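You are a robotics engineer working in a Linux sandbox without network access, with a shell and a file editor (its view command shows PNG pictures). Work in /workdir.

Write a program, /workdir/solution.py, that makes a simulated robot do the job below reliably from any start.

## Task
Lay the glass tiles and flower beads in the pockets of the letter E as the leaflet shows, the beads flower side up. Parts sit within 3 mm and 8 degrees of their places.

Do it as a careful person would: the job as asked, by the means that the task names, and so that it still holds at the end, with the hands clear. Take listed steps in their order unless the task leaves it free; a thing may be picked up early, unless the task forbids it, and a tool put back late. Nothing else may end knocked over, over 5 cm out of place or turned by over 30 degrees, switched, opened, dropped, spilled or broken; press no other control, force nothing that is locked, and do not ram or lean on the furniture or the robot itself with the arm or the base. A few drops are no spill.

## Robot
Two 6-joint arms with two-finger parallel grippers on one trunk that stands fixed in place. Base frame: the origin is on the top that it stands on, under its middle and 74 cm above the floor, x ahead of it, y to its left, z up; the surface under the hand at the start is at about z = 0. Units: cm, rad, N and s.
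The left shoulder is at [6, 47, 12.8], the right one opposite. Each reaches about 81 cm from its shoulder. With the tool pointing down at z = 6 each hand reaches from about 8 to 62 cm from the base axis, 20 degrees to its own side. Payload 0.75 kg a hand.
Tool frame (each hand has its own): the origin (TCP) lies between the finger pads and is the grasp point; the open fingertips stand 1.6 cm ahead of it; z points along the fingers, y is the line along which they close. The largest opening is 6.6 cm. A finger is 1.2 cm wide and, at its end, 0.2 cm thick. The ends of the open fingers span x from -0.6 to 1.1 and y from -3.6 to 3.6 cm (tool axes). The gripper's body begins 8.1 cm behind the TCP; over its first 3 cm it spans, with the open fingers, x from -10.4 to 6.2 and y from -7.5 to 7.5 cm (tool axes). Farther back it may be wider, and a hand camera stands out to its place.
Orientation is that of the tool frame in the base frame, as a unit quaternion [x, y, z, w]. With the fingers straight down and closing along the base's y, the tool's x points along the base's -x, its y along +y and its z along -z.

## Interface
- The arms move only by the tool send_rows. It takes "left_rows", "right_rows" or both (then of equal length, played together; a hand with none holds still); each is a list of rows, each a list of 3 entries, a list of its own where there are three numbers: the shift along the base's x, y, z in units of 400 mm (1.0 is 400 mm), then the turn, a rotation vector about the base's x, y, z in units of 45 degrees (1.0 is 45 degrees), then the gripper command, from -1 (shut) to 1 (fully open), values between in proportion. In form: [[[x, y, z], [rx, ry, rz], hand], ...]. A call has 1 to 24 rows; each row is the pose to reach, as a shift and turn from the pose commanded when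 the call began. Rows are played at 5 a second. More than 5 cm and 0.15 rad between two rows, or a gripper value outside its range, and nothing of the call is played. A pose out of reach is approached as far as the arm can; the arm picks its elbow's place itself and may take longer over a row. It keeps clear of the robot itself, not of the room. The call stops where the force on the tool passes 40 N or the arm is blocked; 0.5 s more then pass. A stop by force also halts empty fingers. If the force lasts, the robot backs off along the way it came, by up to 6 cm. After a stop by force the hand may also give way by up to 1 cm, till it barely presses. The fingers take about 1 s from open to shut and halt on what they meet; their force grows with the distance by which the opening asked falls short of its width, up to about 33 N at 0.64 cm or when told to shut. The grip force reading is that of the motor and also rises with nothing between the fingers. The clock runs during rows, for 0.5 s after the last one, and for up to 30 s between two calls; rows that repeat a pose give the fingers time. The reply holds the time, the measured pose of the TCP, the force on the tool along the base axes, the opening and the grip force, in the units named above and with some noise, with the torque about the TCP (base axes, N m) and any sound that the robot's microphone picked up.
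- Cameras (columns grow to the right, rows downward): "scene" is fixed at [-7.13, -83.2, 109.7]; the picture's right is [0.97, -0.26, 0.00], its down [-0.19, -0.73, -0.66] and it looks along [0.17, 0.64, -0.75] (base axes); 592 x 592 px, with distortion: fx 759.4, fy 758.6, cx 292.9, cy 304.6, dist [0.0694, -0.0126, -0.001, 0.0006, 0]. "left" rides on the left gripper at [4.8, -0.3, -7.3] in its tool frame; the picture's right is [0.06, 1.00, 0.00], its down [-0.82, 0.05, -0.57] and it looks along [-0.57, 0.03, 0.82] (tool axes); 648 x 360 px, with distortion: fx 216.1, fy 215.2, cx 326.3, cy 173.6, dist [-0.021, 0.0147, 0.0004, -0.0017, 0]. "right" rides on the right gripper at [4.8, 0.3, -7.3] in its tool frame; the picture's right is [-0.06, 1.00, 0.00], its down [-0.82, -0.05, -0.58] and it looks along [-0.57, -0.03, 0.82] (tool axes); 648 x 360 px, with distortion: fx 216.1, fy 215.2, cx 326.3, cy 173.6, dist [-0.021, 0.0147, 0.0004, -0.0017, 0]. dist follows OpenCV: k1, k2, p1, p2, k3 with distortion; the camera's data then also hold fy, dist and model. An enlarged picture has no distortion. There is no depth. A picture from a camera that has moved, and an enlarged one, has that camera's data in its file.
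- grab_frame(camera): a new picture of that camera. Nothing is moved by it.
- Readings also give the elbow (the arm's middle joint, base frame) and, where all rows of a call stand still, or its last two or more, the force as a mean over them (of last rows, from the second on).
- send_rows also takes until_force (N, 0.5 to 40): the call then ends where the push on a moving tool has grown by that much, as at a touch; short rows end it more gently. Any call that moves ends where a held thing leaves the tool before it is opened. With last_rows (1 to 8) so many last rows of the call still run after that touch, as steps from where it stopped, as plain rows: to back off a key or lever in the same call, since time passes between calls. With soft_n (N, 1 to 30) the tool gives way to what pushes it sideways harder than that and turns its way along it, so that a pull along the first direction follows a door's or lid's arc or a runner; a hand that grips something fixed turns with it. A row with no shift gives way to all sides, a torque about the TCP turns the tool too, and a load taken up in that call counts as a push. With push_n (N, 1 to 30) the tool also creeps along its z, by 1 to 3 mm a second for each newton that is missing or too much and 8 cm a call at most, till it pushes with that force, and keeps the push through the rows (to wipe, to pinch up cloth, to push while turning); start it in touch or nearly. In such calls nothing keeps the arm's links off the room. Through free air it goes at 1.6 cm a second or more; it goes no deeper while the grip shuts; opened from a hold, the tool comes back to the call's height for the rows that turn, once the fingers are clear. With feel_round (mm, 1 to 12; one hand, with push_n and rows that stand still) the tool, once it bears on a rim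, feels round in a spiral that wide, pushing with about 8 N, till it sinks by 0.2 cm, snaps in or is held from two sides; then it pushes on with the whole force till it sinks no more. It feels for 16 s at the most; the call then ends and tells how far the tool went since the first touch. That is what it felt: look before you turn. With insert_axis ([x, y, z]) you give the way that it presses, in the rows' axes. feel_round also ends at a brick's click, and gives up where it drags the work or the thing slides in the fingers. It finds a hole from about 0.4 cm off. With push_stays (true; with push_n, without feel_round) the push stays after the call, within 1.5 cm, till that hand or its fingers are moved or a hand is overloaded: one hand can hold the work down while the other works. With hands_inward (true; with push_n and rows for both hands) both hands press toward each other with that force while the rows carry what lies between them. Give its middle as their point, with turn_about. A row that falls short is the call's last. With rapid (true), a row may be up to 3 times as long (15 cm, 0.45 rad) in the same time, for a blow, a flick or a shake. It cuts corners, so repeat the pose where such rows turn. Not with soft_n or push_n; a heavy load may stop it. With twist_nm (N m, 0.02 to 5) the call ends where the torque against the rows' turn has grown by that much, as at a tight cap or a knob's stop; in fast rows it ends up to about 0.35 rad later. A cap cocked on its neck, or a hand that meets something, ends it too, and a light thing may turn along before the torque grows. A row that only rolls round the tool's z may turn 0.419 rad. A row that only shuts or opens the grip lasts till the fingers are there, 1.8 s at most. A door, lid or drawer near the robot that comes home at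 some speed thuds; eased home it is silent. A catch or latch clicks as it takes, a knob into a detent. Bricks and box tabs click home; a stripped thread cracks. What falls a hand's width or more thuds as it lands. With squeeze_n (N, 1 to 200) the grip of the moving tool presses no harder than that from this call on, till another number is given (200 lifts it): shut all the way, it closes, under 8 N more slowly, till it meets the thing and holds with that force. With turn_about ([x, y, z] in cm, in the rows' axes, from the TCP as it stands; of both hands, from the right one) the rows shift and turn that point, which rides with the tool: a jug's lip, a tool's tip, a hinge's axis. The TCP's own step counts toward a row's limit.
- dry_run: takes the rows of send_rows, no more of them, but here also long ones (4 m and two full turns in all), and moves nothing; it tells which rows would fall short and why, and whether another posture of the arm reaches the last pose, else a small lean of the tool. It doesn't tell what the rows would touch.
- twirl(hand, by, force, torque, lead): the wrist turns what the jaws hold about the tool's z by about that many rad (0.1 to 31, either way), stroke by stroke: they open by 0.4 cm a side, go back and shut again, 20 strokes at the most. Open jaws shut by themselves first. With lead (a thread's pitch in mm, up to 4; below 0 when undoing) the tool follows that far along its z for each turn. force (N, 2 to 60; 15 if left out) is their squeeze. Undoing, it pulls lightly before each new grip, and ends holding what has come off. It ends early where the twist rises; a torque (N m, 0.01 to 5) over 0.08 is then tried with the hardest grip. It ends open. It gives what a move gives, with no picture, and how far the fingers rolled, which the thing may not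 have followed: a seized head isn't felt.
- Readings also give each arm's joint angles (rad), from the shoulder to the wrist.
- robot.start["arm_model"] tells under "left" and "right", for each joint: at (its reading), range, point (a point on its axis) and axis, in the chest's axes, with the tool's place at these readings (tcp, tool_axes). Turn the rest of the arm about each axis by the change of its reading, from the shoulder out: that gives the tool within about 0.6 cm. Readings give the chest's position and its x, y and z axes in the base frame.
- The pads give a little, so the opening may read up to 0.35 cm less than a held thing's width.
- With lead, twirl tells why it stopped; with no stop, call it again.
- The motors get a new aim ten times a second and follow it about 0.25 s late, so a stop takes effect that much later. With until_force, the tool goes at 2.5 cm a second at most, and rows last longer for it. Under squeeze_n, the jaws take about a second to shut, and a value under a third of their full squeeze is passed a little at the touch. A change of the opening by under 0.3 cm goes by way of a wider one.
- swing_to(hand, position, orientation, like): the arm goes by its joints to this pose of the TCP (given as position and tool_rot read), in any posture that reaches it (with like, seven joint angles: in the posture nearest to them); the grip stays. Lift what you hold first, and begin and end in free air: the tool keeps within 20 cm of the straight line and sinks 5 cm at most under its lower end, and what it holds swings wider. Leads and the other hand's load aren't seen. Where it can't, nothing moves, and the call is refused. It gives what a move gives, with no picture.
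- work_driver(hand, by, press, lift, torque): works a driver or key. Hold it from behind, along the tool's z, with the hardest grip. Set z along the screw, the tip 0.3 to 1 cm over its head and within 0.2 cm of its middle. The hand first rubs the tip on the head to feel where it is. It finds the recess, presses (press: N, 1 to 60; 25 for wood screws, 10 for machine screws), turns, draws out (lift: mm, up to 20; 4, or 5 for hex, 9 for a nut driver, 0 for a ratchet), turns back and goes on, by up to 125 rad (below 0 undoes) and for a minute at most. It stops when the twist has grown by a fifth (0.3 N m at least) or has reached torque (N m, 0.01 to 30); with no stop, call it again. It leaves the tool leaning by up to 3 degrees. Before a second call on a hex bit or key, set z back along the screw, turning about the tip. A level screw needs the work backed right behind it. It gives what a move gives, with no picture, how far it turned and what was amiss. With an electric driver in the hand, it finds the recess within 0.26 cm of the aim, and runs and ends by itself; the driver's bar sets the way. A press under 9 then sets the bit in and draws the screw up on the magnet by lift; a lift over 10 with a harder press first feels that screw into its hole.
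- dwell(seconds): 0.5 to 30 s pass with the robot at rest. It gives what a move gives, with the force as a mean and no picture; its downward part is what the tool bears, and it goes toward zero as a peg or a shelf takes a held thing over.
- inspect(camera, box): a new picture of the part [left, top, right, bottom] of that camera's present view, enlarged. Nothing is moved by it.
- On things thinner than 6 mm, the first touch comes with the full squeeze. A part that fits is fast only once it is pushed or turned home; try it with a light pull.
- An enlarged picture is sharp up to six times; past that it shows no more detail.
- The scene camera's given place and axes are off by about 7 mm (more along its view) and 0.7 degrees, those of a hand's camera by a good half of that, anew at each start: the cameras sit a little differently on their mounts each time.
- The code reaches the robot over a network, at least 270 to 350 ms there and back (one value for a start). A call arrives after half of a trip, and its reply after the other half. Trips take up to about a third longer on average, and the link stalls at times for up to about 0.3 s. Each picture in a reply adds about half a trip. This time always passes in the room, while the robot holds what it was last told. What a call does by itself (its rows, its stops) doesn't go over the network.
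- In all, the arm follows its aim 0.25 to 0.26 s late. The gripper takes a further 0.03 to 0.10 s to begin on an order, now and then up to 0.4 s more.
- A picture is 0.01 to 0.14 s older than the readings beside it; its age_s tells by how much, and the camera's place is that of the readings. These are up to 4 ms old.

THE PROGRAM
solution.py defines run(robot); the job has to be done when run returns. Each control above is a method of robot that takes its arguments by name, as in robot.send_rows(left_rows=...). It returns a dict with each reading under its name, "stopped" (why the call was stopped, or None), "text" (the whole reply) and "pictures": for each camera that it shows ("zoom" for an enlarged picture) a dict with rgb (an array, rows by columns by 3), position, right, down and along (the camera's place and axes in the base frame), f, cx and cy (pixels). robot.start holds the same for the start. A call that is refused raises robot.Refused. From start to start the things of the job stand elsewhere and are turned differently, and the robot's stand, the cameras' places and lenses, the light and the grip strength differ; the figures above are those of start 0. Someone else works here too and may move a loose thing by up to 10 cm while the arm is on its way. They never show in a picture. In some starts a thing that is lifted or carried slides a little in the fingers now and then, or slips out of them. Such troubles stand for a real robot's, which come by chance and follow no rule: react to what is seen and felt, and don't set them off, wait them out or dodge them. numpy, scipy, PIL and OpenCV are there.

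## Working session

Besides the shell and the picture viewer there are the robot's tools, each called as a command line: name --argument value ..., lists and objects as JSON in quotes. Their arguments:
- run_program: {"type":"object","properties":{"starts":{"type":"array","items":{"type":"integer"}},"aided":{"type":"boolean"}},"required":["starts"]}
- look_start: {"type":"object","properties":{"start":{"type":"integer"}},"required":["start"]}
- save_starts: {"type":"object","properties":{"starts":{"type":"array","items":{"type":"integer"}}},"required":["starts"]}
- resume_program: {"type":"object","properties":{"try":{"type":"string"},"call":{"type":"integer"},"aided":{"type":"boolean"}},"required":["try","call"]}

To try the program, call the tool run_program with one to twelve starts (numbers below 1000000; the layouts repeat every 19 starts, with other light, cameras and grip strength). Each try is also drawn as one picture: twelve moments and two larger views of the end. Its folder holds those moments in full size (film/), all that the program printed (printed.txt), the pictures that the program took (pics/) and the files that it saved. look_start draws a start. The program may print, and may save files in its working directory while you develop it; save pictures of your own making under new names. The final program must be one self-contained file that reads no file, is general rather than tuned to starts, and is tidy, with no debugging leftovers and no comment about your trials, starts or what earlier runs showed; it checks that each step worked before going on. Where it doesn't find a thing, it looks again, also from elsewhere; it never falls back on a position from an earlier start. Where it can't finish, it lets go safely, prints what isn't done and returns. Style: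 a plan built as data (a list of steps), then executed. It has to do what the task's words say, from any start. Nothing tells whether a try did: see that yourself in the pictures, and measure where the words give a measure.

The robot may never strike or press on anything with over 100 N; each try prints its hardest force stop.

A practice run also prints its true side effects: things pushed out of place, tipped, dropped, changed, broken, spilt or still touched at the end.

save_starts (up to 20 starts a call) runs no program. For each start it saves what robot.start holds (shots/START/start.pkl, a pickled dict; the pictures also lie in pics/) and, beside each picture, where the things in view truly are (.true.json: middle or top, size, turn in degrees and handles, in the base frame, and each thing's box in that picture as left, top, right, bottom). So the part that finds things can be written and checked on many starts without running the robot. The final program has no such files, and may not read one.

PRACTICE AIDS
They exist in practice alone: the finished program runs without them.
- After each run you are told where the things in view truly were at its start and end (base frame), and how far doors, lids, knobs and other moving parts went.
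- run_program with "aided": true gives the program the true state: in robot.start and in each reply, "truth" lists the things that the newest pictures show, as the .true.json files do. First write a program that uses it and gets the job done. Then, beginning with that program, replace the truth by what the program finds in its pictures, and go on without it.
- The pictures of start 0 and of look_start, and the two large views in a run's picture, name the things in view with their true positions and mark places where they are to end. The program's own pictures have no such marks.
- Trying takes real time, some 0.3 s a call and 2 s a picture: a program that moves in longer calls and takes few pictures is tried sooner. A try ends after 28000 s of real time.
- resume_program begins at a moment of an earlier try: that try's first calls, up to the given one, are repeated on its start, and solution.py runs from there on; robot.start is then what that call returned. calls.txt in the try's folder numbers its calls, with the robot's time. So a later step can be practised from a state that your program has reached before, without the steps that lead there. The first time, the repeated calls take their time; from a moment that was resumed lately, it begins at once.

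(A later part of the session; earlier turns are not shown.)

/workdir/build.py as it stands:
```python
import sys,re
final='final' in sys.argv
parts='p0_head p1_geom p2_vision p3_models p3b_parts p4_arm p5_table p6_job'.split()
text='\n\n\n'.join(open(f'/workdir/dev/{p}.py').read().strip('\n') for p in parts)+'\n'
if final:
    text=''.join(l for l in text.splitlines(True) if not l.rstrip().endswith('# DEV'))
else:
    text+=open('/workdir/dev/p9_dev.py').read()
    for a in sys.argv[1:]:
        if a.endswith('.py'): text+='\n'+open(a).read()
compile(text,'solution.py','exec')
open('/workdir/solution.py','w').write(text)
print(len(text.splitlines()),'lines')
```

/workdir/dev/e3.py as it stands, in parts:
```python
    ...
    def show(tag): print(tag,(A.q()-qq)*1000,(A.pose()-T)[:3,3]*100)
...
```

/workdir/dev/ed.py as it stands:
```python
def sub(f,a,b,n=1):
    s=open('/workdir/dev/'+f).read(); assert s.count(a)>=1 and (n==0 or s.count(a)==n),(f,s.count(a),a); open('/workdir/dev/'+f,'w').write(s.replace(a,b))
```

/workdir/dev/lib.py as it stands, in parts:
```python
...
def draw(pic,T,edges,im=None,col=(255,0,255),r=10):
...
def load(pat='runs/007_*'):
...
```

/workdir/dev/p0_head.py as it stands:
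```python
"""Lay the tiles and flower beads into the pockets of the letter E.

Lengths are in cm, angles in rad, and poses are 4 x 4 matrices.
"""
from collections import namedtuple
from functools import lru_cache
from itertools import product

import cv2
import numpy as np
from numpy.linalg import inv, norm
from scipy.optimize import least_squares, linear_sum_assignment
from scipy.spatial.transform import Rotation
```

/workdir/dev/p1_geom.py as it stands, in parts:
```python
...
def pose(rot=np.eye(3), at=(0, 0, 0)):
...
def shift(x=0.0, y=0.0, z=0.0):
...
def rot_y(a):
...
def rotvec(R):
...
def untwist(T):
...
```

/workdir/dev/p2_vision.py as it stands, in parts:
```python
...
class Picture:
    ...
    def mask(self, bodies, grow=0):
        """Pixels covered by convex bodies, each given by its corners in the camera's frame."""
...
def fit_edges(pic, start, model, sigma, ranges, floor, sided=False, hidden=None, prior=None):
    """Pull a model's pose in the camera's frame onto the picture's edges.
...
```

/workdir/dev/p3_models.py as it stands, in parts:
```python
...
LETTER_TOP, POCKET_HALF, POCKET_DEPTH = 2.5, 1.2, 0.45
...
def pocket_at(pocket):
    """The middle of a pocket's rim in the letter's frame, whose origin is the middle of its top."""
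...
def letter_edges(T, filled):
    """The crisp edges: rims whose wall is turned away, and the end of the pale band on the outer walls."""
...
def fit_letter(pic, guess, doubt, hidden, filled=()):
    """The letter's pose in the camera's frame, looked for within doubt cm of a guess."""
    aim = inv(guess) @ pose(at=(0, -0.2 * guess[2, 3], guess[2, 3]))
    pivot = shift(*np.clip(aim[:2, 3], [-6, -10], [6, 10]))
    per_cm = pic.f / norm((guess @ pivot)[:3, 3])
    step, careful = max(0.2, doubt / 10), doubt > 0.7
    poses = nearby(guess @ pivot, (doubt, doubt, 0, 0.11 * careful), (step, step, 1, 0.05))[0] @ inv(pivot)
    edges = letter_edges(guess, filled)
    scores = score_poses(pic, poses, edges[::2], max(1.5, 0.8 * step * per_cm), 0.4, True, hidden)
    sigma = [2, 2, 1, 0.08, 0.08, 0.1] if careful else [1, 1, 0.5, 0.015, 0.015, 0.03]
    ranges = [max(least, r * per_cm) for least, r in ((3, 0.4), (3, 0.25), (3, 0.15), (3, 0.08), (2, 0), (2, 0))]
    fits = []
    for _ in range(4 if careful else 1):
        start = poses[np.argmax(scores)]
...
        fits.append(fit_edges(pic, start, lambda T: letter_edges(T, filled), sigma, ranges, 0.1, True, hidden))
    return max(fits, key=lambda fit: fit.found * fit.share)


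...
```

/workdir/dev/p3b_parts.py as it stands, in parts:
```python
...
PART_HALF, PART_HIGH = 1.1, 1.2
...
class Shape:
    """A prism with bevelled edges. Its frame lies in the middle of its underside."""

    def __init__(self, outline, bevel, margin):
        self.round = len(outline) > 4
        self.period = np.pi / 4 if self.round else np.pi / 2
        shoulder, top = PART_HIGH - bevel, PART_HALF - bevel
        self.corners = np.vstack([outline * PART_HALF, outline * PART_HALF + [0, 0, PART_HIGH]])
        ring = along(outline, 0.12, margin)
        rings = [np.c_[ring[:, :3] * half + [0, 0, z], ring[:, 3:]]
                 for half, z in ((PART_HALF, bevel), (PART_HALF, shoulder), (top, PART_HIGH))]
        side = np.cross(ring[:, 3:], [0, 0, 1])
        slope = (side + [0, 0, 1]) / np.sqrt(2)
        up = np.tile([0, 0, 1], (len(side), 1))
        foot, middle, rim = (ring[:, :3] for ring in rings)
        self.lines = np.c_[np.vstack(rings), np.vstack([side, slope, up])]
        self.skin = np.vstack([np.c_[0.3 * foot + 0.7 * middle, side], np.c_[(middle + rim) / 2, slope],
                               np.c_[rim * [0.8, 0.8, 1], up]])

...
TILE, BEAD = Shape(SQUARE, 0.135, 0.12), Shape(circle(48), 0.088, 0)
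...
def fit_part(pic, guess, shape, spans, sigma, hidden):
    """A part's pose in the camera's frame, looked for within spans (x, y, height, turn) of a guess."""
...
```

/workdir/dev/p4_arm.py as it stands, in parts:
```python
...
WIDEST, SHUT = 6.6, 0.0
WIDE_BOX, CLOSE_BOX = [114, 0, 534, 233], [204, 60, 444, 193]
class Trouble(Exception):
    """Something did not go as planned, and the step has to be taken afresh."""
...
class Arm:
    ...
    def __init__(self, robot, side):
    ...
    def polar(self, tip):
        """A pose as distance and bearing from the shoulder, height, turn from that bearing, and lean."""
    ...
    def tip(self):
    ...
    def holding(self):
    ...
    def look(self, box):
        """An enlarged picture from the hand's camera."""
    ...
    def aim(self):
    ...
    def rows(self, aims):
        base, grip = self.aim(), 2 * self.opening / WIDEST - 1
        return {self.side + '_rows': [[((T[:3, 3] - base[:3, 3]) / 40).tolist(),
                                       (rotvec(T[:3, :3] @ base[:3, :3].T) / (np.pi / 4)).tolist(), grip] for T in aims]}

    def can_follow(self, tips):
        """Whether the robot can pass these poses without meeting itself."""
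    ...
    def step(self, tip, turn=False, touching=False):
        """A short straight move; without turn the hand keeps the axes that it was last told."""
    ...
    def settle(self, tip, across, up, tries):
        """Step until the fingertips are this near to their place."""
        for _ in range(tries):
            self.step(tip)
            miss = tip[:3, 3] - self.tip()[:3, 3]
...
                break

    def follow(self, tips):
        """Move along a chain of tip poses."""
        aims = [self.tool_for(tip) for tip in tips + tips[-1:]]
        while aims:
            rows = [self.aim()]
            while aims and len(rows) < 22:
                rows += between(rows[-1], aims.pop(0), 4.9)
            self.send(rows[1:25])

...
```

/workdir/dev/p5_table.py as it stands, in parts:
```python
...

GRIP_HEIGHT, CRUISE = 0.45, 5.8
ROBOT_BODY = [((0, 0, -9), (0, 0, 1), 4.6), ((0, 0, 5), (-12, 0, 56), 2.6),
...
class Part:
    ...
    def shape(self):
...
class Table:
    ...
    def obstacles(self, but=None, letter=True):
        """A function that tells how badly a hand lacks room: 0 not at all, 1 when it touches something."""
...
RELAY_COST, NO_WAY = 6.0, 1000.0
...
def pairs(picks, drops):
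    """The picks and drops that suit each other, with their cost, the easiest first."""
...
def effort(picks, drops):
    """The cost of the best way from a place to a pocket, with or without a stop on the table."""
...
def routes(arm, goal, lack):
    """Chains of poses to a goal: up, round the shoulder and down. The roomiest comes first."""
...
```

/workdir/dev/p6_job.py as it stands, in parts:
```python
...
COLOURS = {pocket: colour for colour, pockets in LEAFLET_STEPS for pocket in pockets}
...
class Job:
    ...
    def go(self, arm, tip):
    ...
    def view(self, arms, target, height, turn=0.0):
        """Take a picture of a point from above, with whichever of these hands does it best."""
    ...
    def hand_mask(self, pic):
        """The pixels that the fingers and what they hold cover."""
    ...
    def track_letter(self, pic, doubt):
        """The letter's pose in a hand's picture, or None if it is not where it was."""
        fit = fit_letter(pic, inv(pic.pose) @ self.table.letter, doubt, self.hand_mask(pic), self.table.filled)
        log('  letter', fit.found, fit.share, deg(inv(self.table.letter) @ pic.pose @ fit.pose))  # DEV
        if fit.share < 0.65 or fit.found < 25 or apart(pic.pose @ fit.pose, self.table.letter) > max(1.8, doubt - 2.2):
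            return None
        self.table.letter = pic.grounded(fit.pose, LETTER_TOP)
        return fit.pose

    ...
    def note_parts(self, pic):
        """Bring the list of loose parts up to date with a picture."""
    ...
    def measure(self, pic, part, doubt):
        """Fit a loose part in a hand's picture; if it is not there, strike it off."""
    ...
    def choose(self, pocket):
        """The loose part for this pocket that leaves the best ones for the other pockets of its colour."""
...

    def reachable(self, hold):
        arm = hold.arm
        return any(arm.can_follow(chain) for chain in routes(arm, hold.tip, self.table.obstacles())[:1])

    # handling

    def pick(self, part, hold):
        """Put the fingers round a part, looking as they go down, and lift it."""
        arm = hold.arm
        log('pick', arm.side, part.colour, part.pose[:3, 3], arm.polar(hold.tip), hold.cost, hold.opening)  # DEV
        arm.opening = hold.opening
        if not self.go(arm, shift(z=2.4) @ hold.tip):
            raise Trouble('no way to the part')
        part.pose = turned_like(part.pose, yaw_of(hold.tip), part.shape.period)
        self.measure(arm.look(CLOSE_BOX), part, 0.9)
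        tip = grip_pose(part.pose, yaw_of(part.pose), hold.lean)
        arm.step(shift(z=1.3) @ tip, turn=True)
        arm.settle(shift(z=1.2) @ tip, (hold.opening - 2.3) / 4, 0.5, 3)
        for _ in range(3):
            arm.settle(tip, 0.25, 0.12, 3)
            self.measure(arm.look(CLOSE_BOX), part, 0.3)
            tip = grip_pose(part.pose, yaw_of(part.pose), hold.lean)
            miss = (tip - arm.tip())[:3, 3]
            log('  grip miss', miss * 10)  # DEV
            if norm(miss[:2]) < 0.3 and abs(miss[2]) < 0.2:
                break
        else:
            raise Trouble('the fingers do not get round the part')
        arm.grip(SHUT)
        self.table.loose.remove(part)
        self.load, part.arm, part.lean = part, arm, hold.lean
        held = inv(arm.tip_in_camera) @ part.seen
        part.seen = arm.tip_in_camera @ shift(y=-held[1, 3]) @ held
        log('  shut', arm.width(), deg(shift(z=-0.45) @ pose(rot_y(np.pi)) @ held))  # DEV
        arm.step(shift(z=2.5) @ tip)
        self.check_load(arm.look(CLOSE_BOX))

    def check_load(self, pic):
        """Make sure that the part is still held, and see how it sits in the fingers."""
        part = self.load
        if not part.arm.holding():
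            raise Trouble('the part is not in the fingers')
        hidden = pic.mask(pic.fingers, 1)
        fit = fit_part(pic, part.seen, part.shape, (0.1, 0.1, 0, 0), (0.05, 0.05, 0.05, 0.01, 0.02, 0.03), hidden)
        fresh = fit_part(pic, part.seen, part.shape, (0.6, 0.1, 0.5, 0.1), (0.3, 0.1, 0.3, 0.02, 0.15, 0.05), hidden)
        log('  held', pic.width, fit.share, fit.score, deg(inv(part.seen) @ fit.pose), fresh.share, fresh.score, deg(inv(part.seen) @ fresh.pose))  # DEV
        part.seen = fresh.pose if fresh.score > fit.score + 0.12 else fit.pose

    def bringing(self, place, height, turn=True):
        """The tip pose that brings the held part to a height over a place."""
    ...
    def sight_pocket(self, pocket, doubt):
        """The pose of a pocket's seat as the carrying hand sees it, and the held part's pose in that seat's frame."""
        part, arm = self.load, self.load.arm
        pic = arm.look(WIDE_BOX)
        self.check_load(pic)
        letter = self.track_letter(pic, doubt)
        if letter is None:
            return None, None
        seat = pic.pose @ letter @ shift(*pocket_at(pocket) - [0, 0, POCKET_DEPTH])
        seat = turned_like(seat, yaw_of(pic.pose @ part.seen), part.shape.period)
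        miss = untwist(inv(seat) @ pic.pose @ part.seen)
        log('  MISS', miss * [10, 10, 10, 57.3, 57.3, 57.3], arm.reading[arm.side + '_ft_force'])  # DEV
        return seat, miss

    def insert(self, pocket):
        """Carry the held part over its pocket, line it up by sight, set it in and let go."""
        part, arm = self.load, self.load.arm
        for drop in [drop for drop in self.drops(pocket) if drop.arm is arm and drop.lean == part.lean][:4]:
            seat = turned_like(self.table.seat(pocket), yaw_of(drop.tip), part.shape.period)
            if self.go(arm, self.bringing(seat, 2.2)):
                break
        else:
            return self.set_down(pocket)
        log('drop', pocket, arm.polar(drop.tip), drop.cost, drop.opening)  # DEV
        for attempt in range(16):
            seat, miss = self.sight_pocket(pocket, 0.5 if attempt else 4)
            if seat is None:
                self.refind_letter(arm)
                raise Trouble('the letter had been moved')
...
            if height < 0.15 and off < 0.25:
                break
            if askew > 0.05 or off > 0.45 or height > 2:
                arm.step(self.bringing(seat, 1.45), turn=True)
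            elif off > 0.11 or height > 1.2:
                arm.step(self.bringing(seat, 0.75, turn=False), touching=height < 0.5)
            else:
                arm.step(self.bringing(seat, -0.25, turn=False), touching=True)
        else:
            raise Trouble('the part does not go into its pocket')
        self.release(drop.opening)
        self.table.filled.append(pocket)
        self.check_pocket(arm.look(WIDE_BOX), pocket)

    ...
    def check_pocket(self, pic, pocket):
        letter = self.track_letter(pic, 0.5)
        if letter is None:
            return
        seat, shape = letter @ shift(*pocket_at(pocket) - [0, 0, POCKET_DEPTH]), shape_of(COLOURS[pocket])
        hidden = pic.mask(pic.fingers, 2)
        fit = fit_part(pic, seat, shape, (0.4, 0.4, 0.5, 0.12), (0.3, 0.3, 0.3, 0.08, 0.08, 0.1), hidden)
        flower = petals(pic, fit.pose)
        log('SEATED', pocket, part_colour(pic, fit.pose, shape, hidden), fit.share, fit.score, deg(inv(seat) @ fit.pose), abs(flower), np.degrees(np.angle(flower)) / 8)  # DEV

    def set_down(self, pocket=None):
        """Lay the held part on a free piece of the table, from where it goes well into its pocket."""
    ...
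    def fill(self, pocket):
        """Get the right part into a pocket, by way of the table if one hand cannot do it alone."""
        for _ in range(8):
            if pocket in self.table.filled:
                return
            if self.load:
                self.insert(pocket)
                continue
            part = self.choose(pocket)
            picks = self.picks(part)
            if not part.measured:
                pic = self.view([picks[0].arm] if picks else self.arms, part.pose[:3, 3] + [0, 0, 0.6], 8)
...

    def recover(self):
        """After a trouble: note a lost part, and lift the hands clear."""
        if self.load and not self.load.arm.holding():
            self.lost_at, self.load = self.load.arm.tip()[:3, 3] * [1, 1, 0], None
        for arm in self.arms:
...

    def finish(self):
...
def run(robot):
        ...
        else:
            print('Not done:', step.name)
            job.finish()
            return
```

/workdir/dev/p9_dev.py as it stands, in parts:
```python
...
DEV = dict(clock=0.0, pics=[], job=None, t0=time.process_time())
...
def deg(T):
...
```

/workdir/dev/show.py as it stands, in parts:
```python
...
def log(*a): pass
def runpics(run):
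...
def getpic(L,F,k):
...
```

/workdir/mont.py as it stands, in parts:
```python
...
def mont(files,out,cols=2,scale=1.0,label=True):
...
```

View /workdir/pics/v.png

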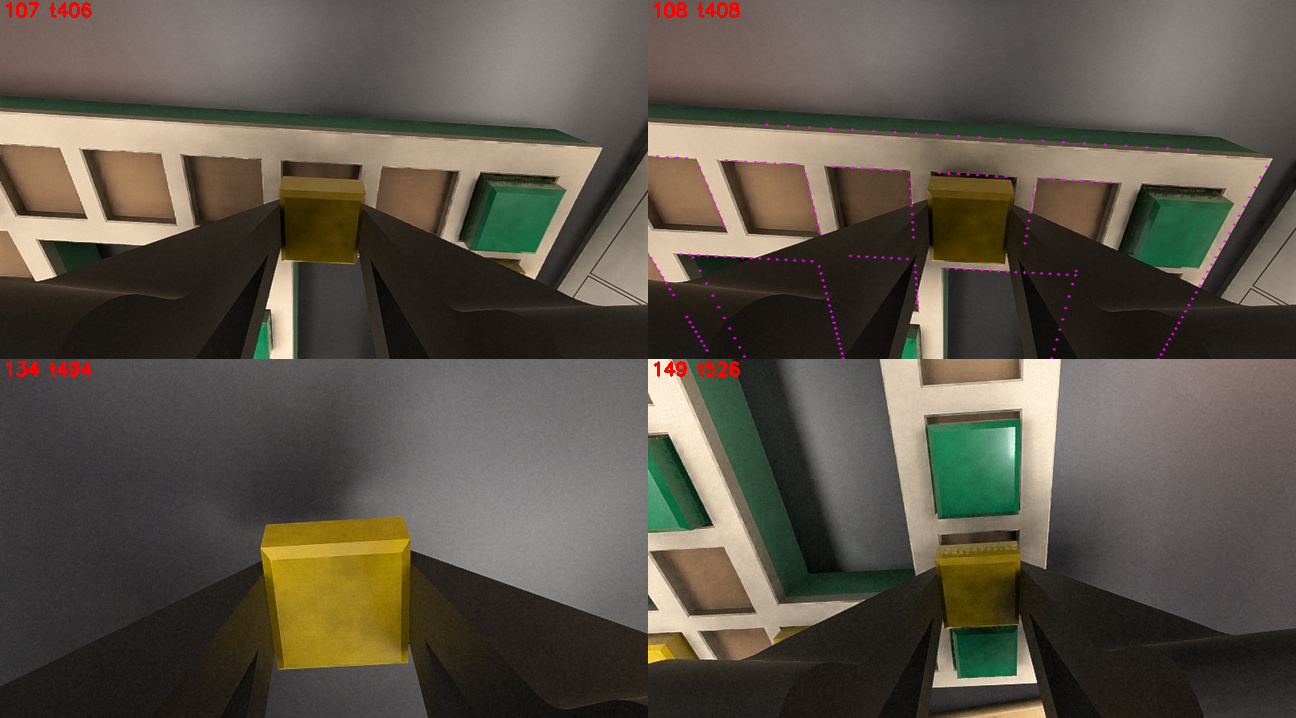

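```bash
cd /workdir && cat > dev/k3.py <<'E'
exec(open('/workdir/dev/show.py').read().split("if __name__")[0])
L,F=runpics('010_start4'); ims=[]
for k in (107,108):
    e,pic=getpic(L,F,k); hid=pic.mask(pic.fingers,3); cv2.rectangle(hid,(275,172),(372,268),1,-1)
    for doubt in (0.5,1.0):
        f=fit_letter(pic,inv(pic.pose)@e['letter'],doubt,hid,e['filled']); print(k,doubt,f[1:],untwist(inv(e['letter'])@pic.pose@f.pose)*[10,10,10,57,57,57])
    f=fit_letter(pic,inv(pic.pose)@e['letter'],0.5,hid,e['filled'])
    im=draw(pic,f.pose,letter_edges(f.pose,e['filled']),r=6); ims.append(cv2.resize(im[80:260],None,fx=2,fy=2,interpolation=cv2.INTER_CUBIC))
mont(ims,'pics/v.png',1,1)
E
python3 dev/k3.py
```

```text
107 0.5 (103, np.float64(0.9626168224299065), np.float64(0.8176850650079425)) [-0.16 -0.24  0.32  0.1  -0.14 -0.06]
107 1.0 (103, np.float64(0.9626168224299065), np.float64(0.816784095621673)) [-0.16 -0.24  0.34  0.1  -0.16 -0.06]
108 0.5 (99, np.float64(0.9611650485436893), np.float64(0.7736783251704492)) [-0.13  0.25  0.18  0.11 -0.07  0.05]
108 1.0 (99, np.float64(0.9611650485436893), np.float64(0.7743217148579965)) [-0.12  0.25  0.19  0.11 -0.07  0.05]
```

View /workdir/pics/v.png

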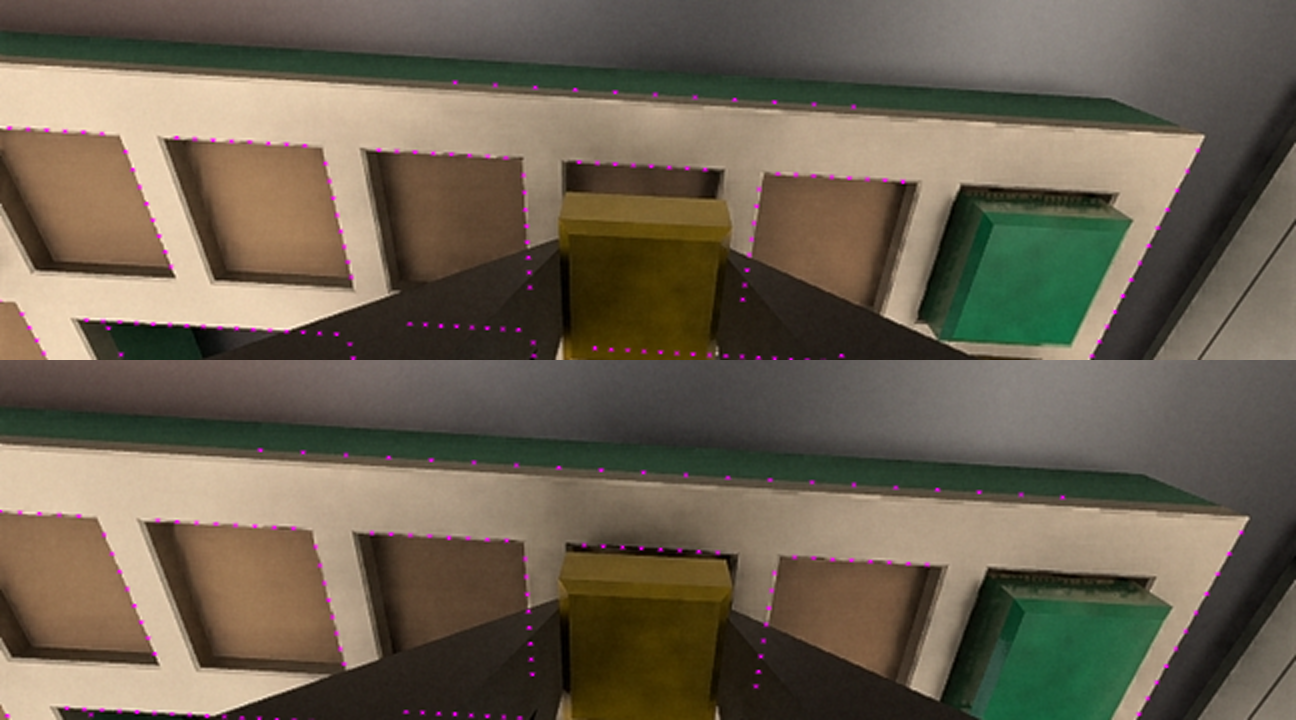

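```bash
cd /workdir && python3 - <<'E'
import json,glob,collections
c=collections.Counter()
for f in glob.glob('shots/*/pics/*.true.json'):
    for t in json.load(open(f))['things']: c[t['name'],t.get('tilt')]+=1
print(c)
exec(open('dev/ed.py').read())
sub('p3_models.py','''    fits = []
    for _ in range(4 if careful else 1):
        start = poses[np.argmax(scores)]
        scores[norm(poses[:, :3, 3] - start[:3, 3], axis=1) < 0.6] = -1
        fits.append(fit_edges(pic, start, lambda T: letter_edges(T, filled), sigma, ranges, 0.1, True, hidden))
''','''    model = partial(letter_edges, filled=filled)
    fits = [fit_edges(pic, guess, model, sigma, ranges[2:], 0.1, True, hidden)]
    for _ in range(4 if careful else 1):
        start = poses[np.argmax(scores)]
        scores[norm(poses[:, :3, 3] - start[:3, 3], axis=1) < 0.6] = -1
        fits.append(fit_edges(pic, start, model, sigma, ranges, 0.1, True, hidden))
''')
sub('p0_head.py','import lru_cache','import lru_cache, partial')
sub('p4_arm.py','''        base, grip = self.aim(), 2 * self.opening / WIDEST - 1
        return {self.side + '_rows': [[((T[:3, 3] - base[:3, 3]) / 40).tolist(),
                                       (rotvec(T[:3, :3] @ base[:3, :3].T) / (np.pi / 4)).tolist(), grip] for T in aims]}
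''','''        base, grip, rows, last = self.aim(), 2 * self.opening / WIDEST - 1, [], np.zeros(3)
        for T in aims:
            turn = rotvec(T[:3, :3] @ base[:3, :3].T)
            last = turn if norm(turn - last) < np.pi else turn * (1 - 2 * np.pi / norm(turn))
            rows.append([((T[:3, 3] - base[:3, 3]) / 40).tolist(), (last / (np.pi / 4)).tolist(), grip])
        return {self.side + '_rows': rows}
''')
sub('p4_arm.py','''            while aims and len(rows) < 22:
''','''            while aims and len(rows) < 22 and norm(rotvec(rows[-1][:3, :3] @ rows[0][:3, :3].T)) < 2.4:
''')
sub('p3b_parts.py','''    def __init__(self, outline, bevel, margin):
''','''    def __init__(self, outline, bevel, margin, sunk=False):
        self.sunk = self if sunk else Shape(outline, bevel, margin, True)
''')
sub('p3b_parts.py','((PART_HALF, bevel), (PART_HALF, shoulder)','((PART_HALF, shoulder if sunk else bevel), (PART_HALF, shoulder)')
sub('p3b_parts.py','Its frame lies in the middle of its underside."""','Its frame lies in the middle of its underside; sunk in a pocket, it shows no foot."""')
E
cat > dev/k4.py <<'E'
exec(open('/workdir/dev/show.py').read().split("if __name__")[0])
import re
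for run in ('010_start1','010_start4'):
  L,F=runpics(run)
  for l in open(f'runs/{run}/log.txt'):
    if 'SEATED' not in l: continue
    k=int(l.split()[1][1:]); e,pic=getpic(L,F,k); hid=pic.mask(pic.fingers,3)
    f=fit_letter(pic,inv(pic.pose)@e['letter'],0.5,hid,e['filled'])
    for p in e['filled'][-1:]:
        seat=f.pose@shift(*pocket_at(p)-[0,0,POCKET_DEPTH])
        o=[]
        for sh,sp,sg in ((TILE.sunk,(0.4,0.4,0.5,0.12),(0.3,0.3,0.3,0.08,0.08,0.1)),(TILE.sunk,(0.3,0.3,0,0.12),(0.3,0.3,0.002,0.002,0.002,0.1))):
            g=fit_part(pic,seat,sh,sp,sg,hid); o+=['%.2f %.2f'%(g.share,g.score),str((untwist(inv(seat)@g.pose)*[10,10,10,57,57,57]).round(1))]
        print(k,p,*o)
E
python3 dev/k4.py
```

```text
Counter({('glass tile', 0): 678, ('flower bead', 0): 174, ('pocketed ee letter', 0): 57, ('leaflet', 0): 3})
21 (0, 0) 0.85 0.76 [-0.7 -0.3  1.5 -0.2  1.7  0.7] 0.85 0.73 [ 0.5 -0.1  0.  -0.  -0.   0.9]
31 (0, 2) 0.79 0.77 [-0.1  0.2 -0.4  0.6 -0.6  0.2] 0.86 0.78 [-0.2  0.2 -0.   0.  -0.   0.4]
56 (3, 2) 0.86 0.80 [ 0.6 -0.4 -0.1 -0.5 -0.8  0.7] 0.90 0.79 [ 0.4 -0.3 -0.  -0.  -0.   0.6]
17 (0, 0) 0.89 0.85 [ 0.5  0.8 -0.2 -0.1  0.6 -0.1] 0.89 0.85 [ 0.5  0.8 -0.  -0.   0.  -0. ]
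46 (0, 2) 0.75 0.72 [ 0.8 -0.1  2.1 -0.4 -3.1 -1.1] 0.71 0.67 [-0.6 -0.1 -0.   0.  -0.  -1.2]
70 (3, 2) 0.88 0.79 [ 3.3  0.6  5.2  0.6 -5.4 -0. ] 0.90 0.79 [ 0.3  0.7 -0.   0.  -0.   0. ]
83 (6, 0) 0.83 0.75 [ 0.1 -1.   1.3 -1.1  8.5  0.6] 0.75 0.71 [ 0.3 -0.8  0.   0.  -0.   0.3]
93 (6, 2) 0.76 0.75 [-1.5 -0.5  1.5 -1.1  2.3  0.2] 0.74 0.71 [-0.5 -0.2 -0.  -0.   0.   0.5]
101 (0, 1) 0.85 0.77 [-2.7  0.5  4.6  0.2  2.6 -0.3] 0.78 0.72 [ 0.3  0.6  0.   0.  -0.  -0.5]
115 (2, 0) 0.78 0.75 [ 0.1  0.7  0.1 -0.6  0.8 -0.4] 0.78 0.75 [ 0.4  0.8 -0.  -0.   0.  -0.3]
130 (4, 0) 0.85 0.79 [ 0.1  1.3  1.6  2.1  2.3 -0.3] 0.78 0.75 [ 0.2  0.8  0.  -0.  -0.   0.2]
```

```bash
cd /workdir && python3 - <<'E'
exec(open('dev/ed.py').read())
sub('p5_table.py','GRIP_HEIGHT, CRUISE = 0.45, 5.8','GRIP_HEIGHT, CRUISE = 0.62, 5.8')
sub('p6_job.py','''        fit = fit_letter(pic, inv(pic.pose) @ self.table.letter, doubt, self.hand_mask(pic), self.table.filled)
''','''        guess, hidden = inv(pic.pose) @ self.table.letter, self.hand_mask(pic)
        fit = fit_letter(pic, guess, doubt, hidden, self.table.filled)
        if fit.share < 0.8 and doubt < 1.5:
            fit = fit_letter(pic, guess, 1.5, hidden, self.table.filled)
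''')
sub('p6_job.py','''    def reachable(self, hold):
        arm = hold.arm
        return any(arm.can_follow(chain) for chain in routes(arm, hold.tip, self.table.obstacles())[:1])

''','''    def ways(self, part, pocket):
        """The holds on a part, the best first, each with whether it serves the pocket too."""
        picks, drops = self.picks(part), self.drops(pocket)
        direct = [(cost, pick, True) for cost, pick, _ in pairs(picks, drops)]
        relayed = [(effort([pick], drops[:1], True), pick, False) for pick in picks]
        ways = {}
        for _, pick, serves in sorted(direct + relayed, key=lambda way: way[0]):
            ways.setdefault(id(pick), (pick, serves))
        return list(ways.values())

''')
sub('p6_job.py','effort([pick], drops[:1], True)','pick.cost + RELAY_COST + (drops[0].cost if drops else 0)')
sub('p6_job.py','''        arm = hold.arm
        log('pick', arm.side, part.colour, part.pose[:3, 3], arm.polar(hold.tip), hold.cost, hold.opening)  # DEV
        arm.opening = hold.opening
        if not self.go(arm, shift(z=2.4) @ hold.tip):
            raise Trouble('no way to the part')
''','''        arm = hold.arm
        log('pick', arm.side, part.colour, part.pose[:3, 3], arm.polar(hold.tip), hold.cost, hold.opening)  # DEV
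        arm.opening = hold.opening
        if not self.go(arm, shift(z=2.4) @ hold.tip):
            return False
''')
sub('p6_job.py','''        arm.step(shift(z=1.3) @ tip, turn=True)
        arm.settle(shift(z=1.2) @ tip, (hold.opening - 2.3) / 4, 0.5, 3)
''','''        arm.step(shift(z=1.1) @ tip, turn=True)
        arm.settle(shift(z=1.0) @ tip, (hold.opening - 2.2) / 5, 0.4, 3)
''')
sub('p6_job.py','arm.settle(tip, 0.25, 0.12, 3)','arm.settle(tip, 0.2, 0.09, 3)')
sub('p6_job.py','abs(miss[2]) < 0.2:','abs(miss[2]) < 0.13:')
sub('p6_job.py','''        self.check_load(arm.look(CLOSE_BOX))

''','''        self.check_load(arm.look(CLOSE_BOX))
        return True

''')
sub('p4_arm.py','''        for _ in range(tries):
            self.step(tip)
            miss = tip[:3, 3] - self.tip()[:3, 3]
            if norm(miss[:2]) < across and abs(miss[2]) < up:
                break
''','''        for _ in range(tries):
            miss = tip[:3, 3] - self.tip()[:3, 3]
            if norm(miss[:2]) < across and abs(miss[2]) < up:
                break
            self.step(tip)
''')
sub('p6_job.py','''        part.seen = fresh.pose if fresh.score > fit.score + 0.12 else fit.pose
''','''        part.seen = fresh.pose if fresh.score > fit.score + 0.08 else fit.pose
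        log('  grip height', deg(pose(rot_y(np.pi)) @ inv(part.arm.tip_in_camera) @ part.seen))  # DEV

    def carrying_look(self):
        """A wide picture from the carrying hand. If the part has slid in the fingers, it is measured afresh."""
        part, arm = self.load, self.load.arm
        pic = arm.look(WIDE_BOX)
        fit = fit_part(pic, part.seen, part.shape, (0.2, 0.1, 0, 0), (0.2, 0.1, 0.005, 0.005, 0.005, 0.03), pic.mask(pic.fingers, 1))
        log('  still', pic.width, fit.share, fit.score, deg(inv(part.seen) @ fit.pose))  # DEV
        if not arm.holding() or fit.share < 0.6 or norm((fit.pose - part.seen)[:3, 3]) > 0.06:
            self.check_load(arm.look(CLOSE_BOX))
        return pic
''')
sub('p6_job.py','''        pic = arm.look(WIDE_BOX)
        self.check_load(pic)
        letter =''','''        pic = self.carrying_look()
        letter =''')
sub('p6_job.py','''            pic = arm.look(WIDE_BOX)
            self.check_load(pic)
            self.note_parts(pic)
''','''            self.note_parts(self.carrying_look())
''')
sub('p6_job.py','''        for attempt in range(16):
''','''        pushed = False
        for attempt in range(14):
''')
sub('p6_job.py','''            off, height, askew = norm(miss[:2]), miss[2], norm(miss[3:])
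            if height < 0.15 and off < 0.25:
                break
''','''            off, height, askew = np.abs(miss[:2]).max(), miss[2], norm(miss[3:])
            if pushed and height < 0.28 and off < 0.17:
                break
            aligned = off < (0.11 if attempt < 6 else 0.15) and askew < 0.05 and height < 1.2
            pushed = aligned and not pushed
''')
sub('p6_job.py','''            if askew > 0.05 or off > 0.45 or height > 2:
                arm.step(self.bringing(seat, 1.45), turn=True)
            elif off > 0.11 or height > 1.2:
                arm.step(self.bringing(seat, 0.75, turn=False), touching=height < 0.5)
            else:
                arm.step(self.bringing(seat, -0.25, turn=False), touching=True)
''','''            if pushed:
                arm.step(self.bringing(seat, -0.15, turn=False), touching=True)
            elif askew > 0.05 or off > 0.45 or height > 2:
                arm.step(self.bringing(seat, 1.45), turn=True)
            else:
                arm.step(self.bringing(seat, 0.78, turn=False))
''')
sub('p6_job.py','''        fit = fit_part(pic, seat, shape, (0.4, 0.4, 0.5, 0.12), (0.3, 0.3, 0.3, 0.08, 0.08, 0.1), hidden)
''','''        fit = fit_part(pic, seat, shape.sunk, (0.3, 0.3, 0, 0.12), (0.3, 0.3, 0.002, 0.002, 0.002, 0.1), hidden)
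''')
s=open('dev/p6_job.py').read()
a=s.index('        for _ in range(8):\n            if pocket in self.table.filled'); b=s.index('    def recover')
s=s[:a]+'''        for _ in range(6):
            if not self.load:
                self.fetch(pocket)
            if self.load:
                self.insert(pocket)
            if pocket in self.table.filled:
                return
        raise Trouble('the pocket is still empty')

    def fetch(self, pocket):
        """Choose a part for a pocket, look at it closely and pick it up."""
        part = self.choose(pocket)
        ways = self.ways(part, pocket)
        if not part.measured:
            pic = self.view([ways[0][0].arm] if ways else self.arms, part.pose[:3, 3] + [0, 0, 0.6], 8)
            self.note_parts(pic)
            if part not in self.table.loose:
                self.lost_at = part.pose[:3, 3]
                return
            self.measure(pic, part, 1.0)
            if part.colour != COLOURS[pocket]:
                return
            ways = self.ways(part, pocket)
        part.failures += 1
        for hold, serves in ways[:8]:
            if self.pick(part, hold):
                part.failures -= 1
                return None if serves else self.set_down(pocket)
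        raise Trouble('the part is out of reach')

'''+s[b:]
s=s.replace('''            print('Not done:', step.name)
            job.finish()
            return
''','''            print('Not done:', step.name)
            job.finish()
            return
''')
open('dev/p6_job.py','w').write(s)
E
python3 build.py
```

```text
1425 lines
```

run_program --starts '[1,4,0,3,7,12]'

```text
start 1: the program ran to its end; ended at 788 s after 623 calls; force stops 0; side effects: none; picture: runs/011_start1/film.png
truly, at the start (base frame, cm): pocketed ee letter middle [30.4, -3.8, 1.3], turned -86.0 degrees; glass tile middle [30.0, 19.0, 1.0], turned -179.0 degrees; glass tile middle [43.5, 15.8, 0.6], turned -171.0 degrees; glass tile middle [42.7, 21.0, 0.6], turned 161.0 degrees; flower bead middle [5.6, 17.0, 0.6], turned 39.0 degrees; glass tile middle [8.0, 6.5, 0.6], turned 102.0 degrees; glass tile middle [49.6, 25.5, 0.6], turned 119.0 degrees; flower bead middle [18.5, 29.9, 0.6], turned -85.0 degrees; glass tile middle [43.4, 6.6, 0.6], turned 129.0 degrees; glass tile middle [46.3, -28.0, 0.6], turned 85.0 degrees; flower bead middle [12.2, -21.6, 0.6], turned 153.0 degrees; glass tile middle [13.2, 3.6, 0.6], turned 52.0 degrees; glass tile middle [45.5, -20.5, 0.6], turned 158.0 degrees; glass tile middle [25.7, 8.5, 1.0], turned 2.0 degrees; glass tile middle [14.6, -7.1, 0.6], turned 78.0 degrees; glass tile middle [20.4, -19.4, 1.0], turned -169.0 degrees
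truly, at the end (base frame, cm): pocketed ee letter middle [29.6, -5.3, 1.3], turned -78.0 degrees; glass tile middle [19.9, -2.8, 2.7], turned -167.0 degrees; glass tile middle [25.8, -1.6, 2.7], turned -168.0 degrees; glass tile middle [21.1, -8.6, 2.7], turned -168.0 degrees; flower bead middle [21.8, -11.6, 2.7], turned 147.0 degrees; glass tile middle [29.2, -3.8, 2.7], turned -167.0 degrees; glass tile middle [38.1, -1.8, 2.7], turned 102.0 degrees; flower bead middle [28.7, -0.9, 2.7], turned -32.0 degrees; glass tile middle [34.5, 0.4, 2.7], turned -77.0 degrees; glass tile middle [30.0, -6.6, 2.7], turned -78.0 degrees; flower bead middle [30.6, -9.6, 2.7], turned -168.0 degrees; glass tile middle [31.7, -0.3, 2.7], turned 12.0 degrees; glass tile middle [22.8, -2.2, 2.7], turned 12.0 degrees; glass tile middle [37.4, 1.1, 2.7], turned 12.0 degrees; glass tile middle [20.5, -5.7, 2.7], turned 102.0 degrees; glass tile middle [38.7, -4.7, 2.7], turned -168.0 degrees

start 4: the program ran to its end; ended at 645 s after 510 calls; force stops 0; side effects: none; picture: runs/011_start4/film.png
truly, at the start (base frame, cm): pocketed ee letter middle [30.7, -1.6, 1.3], turned -93.0 degrees; glass tile middle [15.7, 8.4, 0.6], turned 178.0 degrees; glass tile middle [23.8, 37.2, 0.6], turned 87.0 degrees; glass tile middle [39.7, 16.0, 0.6], turned 177.0 degrees; flower bead middle [23.8, 15.0, 1.0], turned 142.0 degrees; glass tile middle [33.1, 36.2, 0.6], turned -65.0 degrees; glass tile middle [19.3, 26.9, 1.0], turned 122.0 degrees; flower bead middle [38.3, 23.9, 0.6], turned 169.0 degrees; glass tile middle [32.5, 16.7, 1.0], turned -47.0 degrees; glass tile middle [30.5, -15.7, 1.0], turned -20.0 degrees; flower bead middle [15.3, -36.9,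 0.6], turned -178.0 degrees; glass tile middle [32.7, -37.1, 0.6], turned 66.0 degrees; glass tile middle [11.1, -30.2, 0.6], turned 146.0 degrees; glass tile middle [15.2, 0.4, 0.6], turned -57.0 degrees; glass tile middle [42.1, -30.6, 0.6], turned -96.0 degrees; glass tile middle [4.9, -13.3, 0.6], turned 143.0 degrees
truly, at the end (base frame, cm): pocketed ee letter middle [30.7, -1.5, 1.3], turned -94.0 degrees; glass tile middle [40.1, 2.3, 2.7], turned 176.0 degrees; glass tile middle [34.1, 2.7, 2.7], turned -4.0 degrees; glass tile middle [21.6, -2.3, 2.7], turned 176.0 degrees; flower bead middle [21.3, -5.2, 2.7], turned 131.0 degrees; glass tile middle [25.0, 3.5, 2.7], turned -4.0 degrees; glass tile middle [39.8, -0.6, 2.7], turned 86.0 degrees; flower bead middle [31.0, 3.0, 2.7], turned 175.0 degrees; glass tile middle [37.0, 2.6, 2.7], turned -4.0 degrees; glass tile middle [22.1, 3.6, 2.7], turned -4.0 degrees; flower bead middle [30.5, -6.0, 2.7], turned -140.0 degrees; glass tile middle [21.9, 0.7, 2.7], turned 176.0 degrees; glass tile middle [30.9, 0.1, 2.7], turned 176.0 degrees; glass tile middle [30.6, -3.0, 2.7], turned -94.0 degrees; glass tile middle [28.1, 3.3, 2.7], turned -4.0 degrees; glass tile middle [39.6, -3.6, 2.7], turned 176.0 degrees

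start 0: the program ran to its end; ended at 820 s after 701 calls; force stops 0; side effects: none; picture: runs/011_start0/film.png
truly, at the start (base frame, cm): pocketed ee letter middle [34.9, 6.2, 1.3], turned 92.0 degrees; glass tile middle [49.9, 27.9, 0.6], turned -94.0 degrees; glass tile middle [7.4, 11.8, 0.6], turned 34.0 degrees; glass tile middle [5.3, 30.1, 0.6], turned -34.0 degrees; flower bead middle [40.0, 40.0, 0.6], turned 62.0 degrees; glass tile middle [11.7, 19.4, 0.6], turned -35.0 degrees; glass tile middle [18.7, 10.9, 0.6], turned 106.0 degrees; flower bead middle [41.6, 24.4, 0.6], turned 133.0 degrees; glass tile middle [43.0, -7.3, 0.6], turned -26.0 degrees; glass tile middle [6.0, -14.5, 0.6], turned -180.0 degrees; flower bead middle [9.1, -25.4, 0.6], turned -110.0 degrees; glass tile middle [41.3, -25.3, 0.6], turned 72.0 degrees; glass tile middle [32.6, -34.5, 0.6], turned 47.0 degrees; glass tile middle [43.9, -12.6, 0.6], turned -72.0 degrees; glass tile middle [17.6, 2.8, 0.6], turned 50.0 degrees; glass tile middle [35.8, -23.3, 1.0], turned -179.0 degrees
truly, at the end (base frame, cm): pocketed ee letter middle [34.9, 6.7, 1.3], turned 91.0 degrees; glass tile middle [44.0, 2.4, 2.7], turned -179.0 degrees; glass tile middle [38.0, 2.4, 2.7], turned 1.0 degrees; glass tile middle [34.9, 8.2, 2.7], turned 1.0 degrees; flower bead middle [40.0, 40.0, 0.6], turned 62.0 degrees; glass tile middle [11.7, 19.4, 0.6], turned -35.0 degrees; glass tile middle [43.9, 5.4, 2.7], turned 91.0 degrees; flower bead middle [35.0, 2.3, 2.7], turned 136.0 degrees; glass tile middle [43.0, -7.3, 0.6], turned -26.0 degrees; glass tile middle [26.0, 2.2, 2.7], turned -179.0 degrees; glass tile middle [31.9, 2.2, 2.7], turned 91.0 degrees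; glass tile middle [32.6, -34.5, 0.6], turned 47.0 degrees; glass tile middle [25.9, 8.1, 2.7], turned 1.0 degrees; glass tile middle [25.9, 5.2, 2.7], turned 91.0 degrees; glass tile middle [43.8, 8.4, 2.7], turned 91.0 degrees; flower bead middle [23.7, 18.4, 1.0], turned -177.0 degrees
Not done: lay a blue part in pocket (3, 3)

start 3: the program ran to its end; ended at 682 s after 536 calls; force stops 0; side effects: none; picture: runs/011_start3/film.png
truly, at the start (base frame, cm): pocketed ee letter middle [37.6, 8.7, 1.3], turned 91.0 degrees; glass tile middle [32.4, 46.9, 0.6], turned 52.0 degrees; glass tile middle [50.2, 29.2, 0.6], turned 23.0 degrees; glass tile middle [12.7, 34.9, 0.6], turned -74.0 degrees; flower bead middle [7.4, 25.9, 0.6], turned -66.0 degrees; glass tile middle [52.1, 42.8, 0.6], turned -57.0 degrees; glass tile middle [12.5, 15.7, 0.6], turned 109.0 degrees; flower bead middle [48.3, 38.1, 0.6], turned 93.0 degrees; glass tile middle [49.0, 19.9, 0.6], turned -161.0 degrees; glass tile middle [9.8, -11.2, 0.6], turned 103.0 degrees; flower bead middle [22.3, -24.3, 0.6], turned -74.0 degrees; glass tile middle [13.2, 5.2, 0.6], turned -30.0 degrees; glass tile middle [8.1, -0.5, 0.6], turned -65.0 degrees; glass tile middle [32.9, -10.0, 1.0], turned 115.0 degrees; glass tile middle [21.7, 8.7, 0.6], turned 129.0 degrees; glass tile middle [54.2, -10.3, 0.6], turned 85.0 degrees
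truly, at the end (base frame, cm): pocketed ee letter middle [37.7, 8.7, 1.3], turned 91.0 degrees; glass tile middle [37.7, 10.2, 2.7], turned 1.0 degrees; glass tile middle [46.8, 7.3, 2.7], turned 1.0 degrees; glass tile middle [46.7, 10.4, 2.7], turned 1.0 degrees; flower bead middle [46.6, 13.4, 2.7], turned -90.0 degrees; glass tile middle [43.8, 4.2, 2.7], turned -89.0 degrees; glass tile middle [40.8, 4.2, 2.7], turned 91.0 degrees; flower bead middle [37.7, 13.2, 2.7], turned 1.0 degrees; glass tile middle [31.8, 4.0, 2.7], turned -88.0 degrees; glass tile middle [46.9, 4.4, 2.7], turned 91.0 degrees; flower bead middle [37.8, 4.3, 2.7], turned -134.0 degrees; glass tile middle [34.9, 4.1, 2.7], turned -89.0 degrees; glass tile middle [37.7, 7.2, 2.7], turned -179.0 degrees; glass tile middle [28.9, 3.9, 2.7], turned -178.0 degrees; glass tile middle [28.8, 6.9, 2.7], turned 91.0 degrees; glass tile middle [28.8, 10.0, 2.7], turned 92.0 degrees

start 7: the program ran to its end; ended at 601 s after 505 calls; force stops 0; side effects: none; picture: runs/011_start7/film.png
truly, at the start (base frame, cm): pocketed ee letter middle [36.6, 6.4, 1.3], turned -91.0 degrees; glass tile middle [40.1, 18.0, 1.0], turned 159.0 degrees; glass tile middle [48.5, 20.3, 0.6], turned -47.0 degrees; glass tile middle [49.6, 25.2, 0.6], turned -50.0 degrees; glass tile middle [15.5, 19.4, 0.6], turned 67.0 degrees; glass tile middle [21.2, 9.2, 0.6], turned 25.0 degrees; flower bead middle [36.3, 39.4, 0.6], turned -53.0 degrees; glass tile middle [38.9, 29.3, 1.0], turned -106.0 degrees; glass tile middle [21.8, -19.8, 0.6], turned -25.0 degrees; flower bead middle [19.8, 2.0, 0.6], turned 146.0 degrees; glass tile middle [43.7, -3.4, 0.6], turned -84.0 degrees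; glass tile middle [28.4, -29.1, 0.6], turned 97.0 degrees; glass tile middle [10.2, -10.3, 0.6], turned -45.0 degrees; glass tile middle [22.6, -29.2, 0.6], turned -24.0 degrees; glass tile middle [26.7, -8.1, 1.0], turned -111.0 degrees; flower bead middle [29.0, -17.8, 1.0], turned -51.0 degrees
truly, at the end (base frame, cm): pocketed ee letter middle [37.3, 6.3, 1.3], turned -88.0 degrees; glass tile middle [37.2, 4.8, 2.7], turned 92.0 degrees; glass tile middle [46.1, 8.2, 2.7], turned -88.0 degrees; glass tile middle [28.2, 10.6, 2.7], turned -179.0 degrees; flower bead middle [46.3, 2.1, 2.7], turned -96.0 degrees; glass tile middle [43.1, 11.0, 2.7], turned -178.0 degrees; glass tile middle [34.2, 10.7, 2.7], turned 1.0 degrees; flower bead middle [37.3, 1.9, 2.7], turned -133.0 degrees; glass tile middle [31.1, 10.7, 2.7], turned -88.0 degrees; glass tile middle [28.3, 4.6, 2.7], turned 2.0 degrees; flower bead middle [37.0, 10.8, 2.7], turned -133.0 degrees; glass tile middle [40.1, 10.8, 2.7], turned 2.0 degrees; glass tile middle [37.1, 7.7, 2.7], turned -178.0 degrees; glass tile middle [46.3, 5.2, 2.7], turned -88.0 degrees; glass tile middle [28.2, 7.5, 2.7], turned 2.0 degrees; glass tile middle [46.1, 11.1, 2.7], turned -88.0 degrees

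start 12: the program ran to its end; ended at 841 s after 675 calls; force stops 0; side effects: none; picture: runs/011_start12/film.png
truly, at the start (base frame, cm): pocketed ee letter middle [35.7, 0.7, 1.3], turned -87.0 degrees; glass tile middle [11.0, 5.2, 0.6], turned 80.0 degrees; glass tile middle [16.0, 27.9, 0.6], turned 100.0 degrees; glass tile middle [27.8, 19.0, 1.0], turned 73.0 degrees; flower bead middle [30.8, 14.1, 1.0], turned 144.0 degrees; glass tile middle [44.4, 20.2, 0.6], turned -23.0 degrees; glass tile middle [13.7, 15.7, 0.6], turned 84.0 degrees; flower bead middle [36.0, 34.6, 0.6], turned 7.0 degrees; glass tile middle [46.1, 34.0, 0.6], turned -145.0 degrees; glass tile middle [40.9, -18.8, 1.0], turned 174.0 degrees; flower bead middle [21.1, -7.2, 0.6], turned 165.0 degrees; glass tile middle [25.0, -32.9, 0.6], turned 52.0 degrees; glass tile middle [10.8, -14.6, 0.6], turned 65.0 degrees; glass tile middle [28.3, -16.2, 1.0], turned 133.0 degrees; glass tile middle [50.9, -17.6, 0.6], turned -1.0 degrees; glass tile middle [19.8, -19.8, 0.6], turned 77.0 degrees
truly, at the end (base frame, cm): pocketed ee letter middle [35.9, 2.2, 1.3], turned -79.0 degrees; glass tile middle [26.1, 4.8, 2.7], turned 11.0 degrees; glass tile middle [37.9, 7.1, 2.7], turned 102.0 degrees; glass tile middle [43.8, 8.2, 2.7], turned 11.0 degrees; flower bead middle [45.5, -0.5, 2.7], turned 145.0 degrees; glass tile middle [35.5, 3.7, 2.7], turned 11.0 degrees; glass tile middle [44.4, 5.3, 2.7], turned 101.0 degrees; flower bead middle [34.9, 6.5, 2.7], turned 57.0 degrees; glass tile middle [40.9, 7.7, 2.7], turned 11.0 degrees; glass tile middle [36.1, 0.7, 2.7], turned -169.0 degrees; flower bead middle [36.7, -2.3, 2.7], turned -124.0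 degrees; glass tile middle [26.7, 1.9, 2.7], turned 101.0 degrees; glass tile middle [29.1, 5.4, 2.7], turned 11.0 degrees; glass tile middle [44.9, 2.4, 2.7], turned -169.0 degrees; glass tile middle [32.0, 6.0, 2.7], turned 11.0 degrees; glass tile middle [27.3, -1.0, 2.7], turned 101.0 degrees
```

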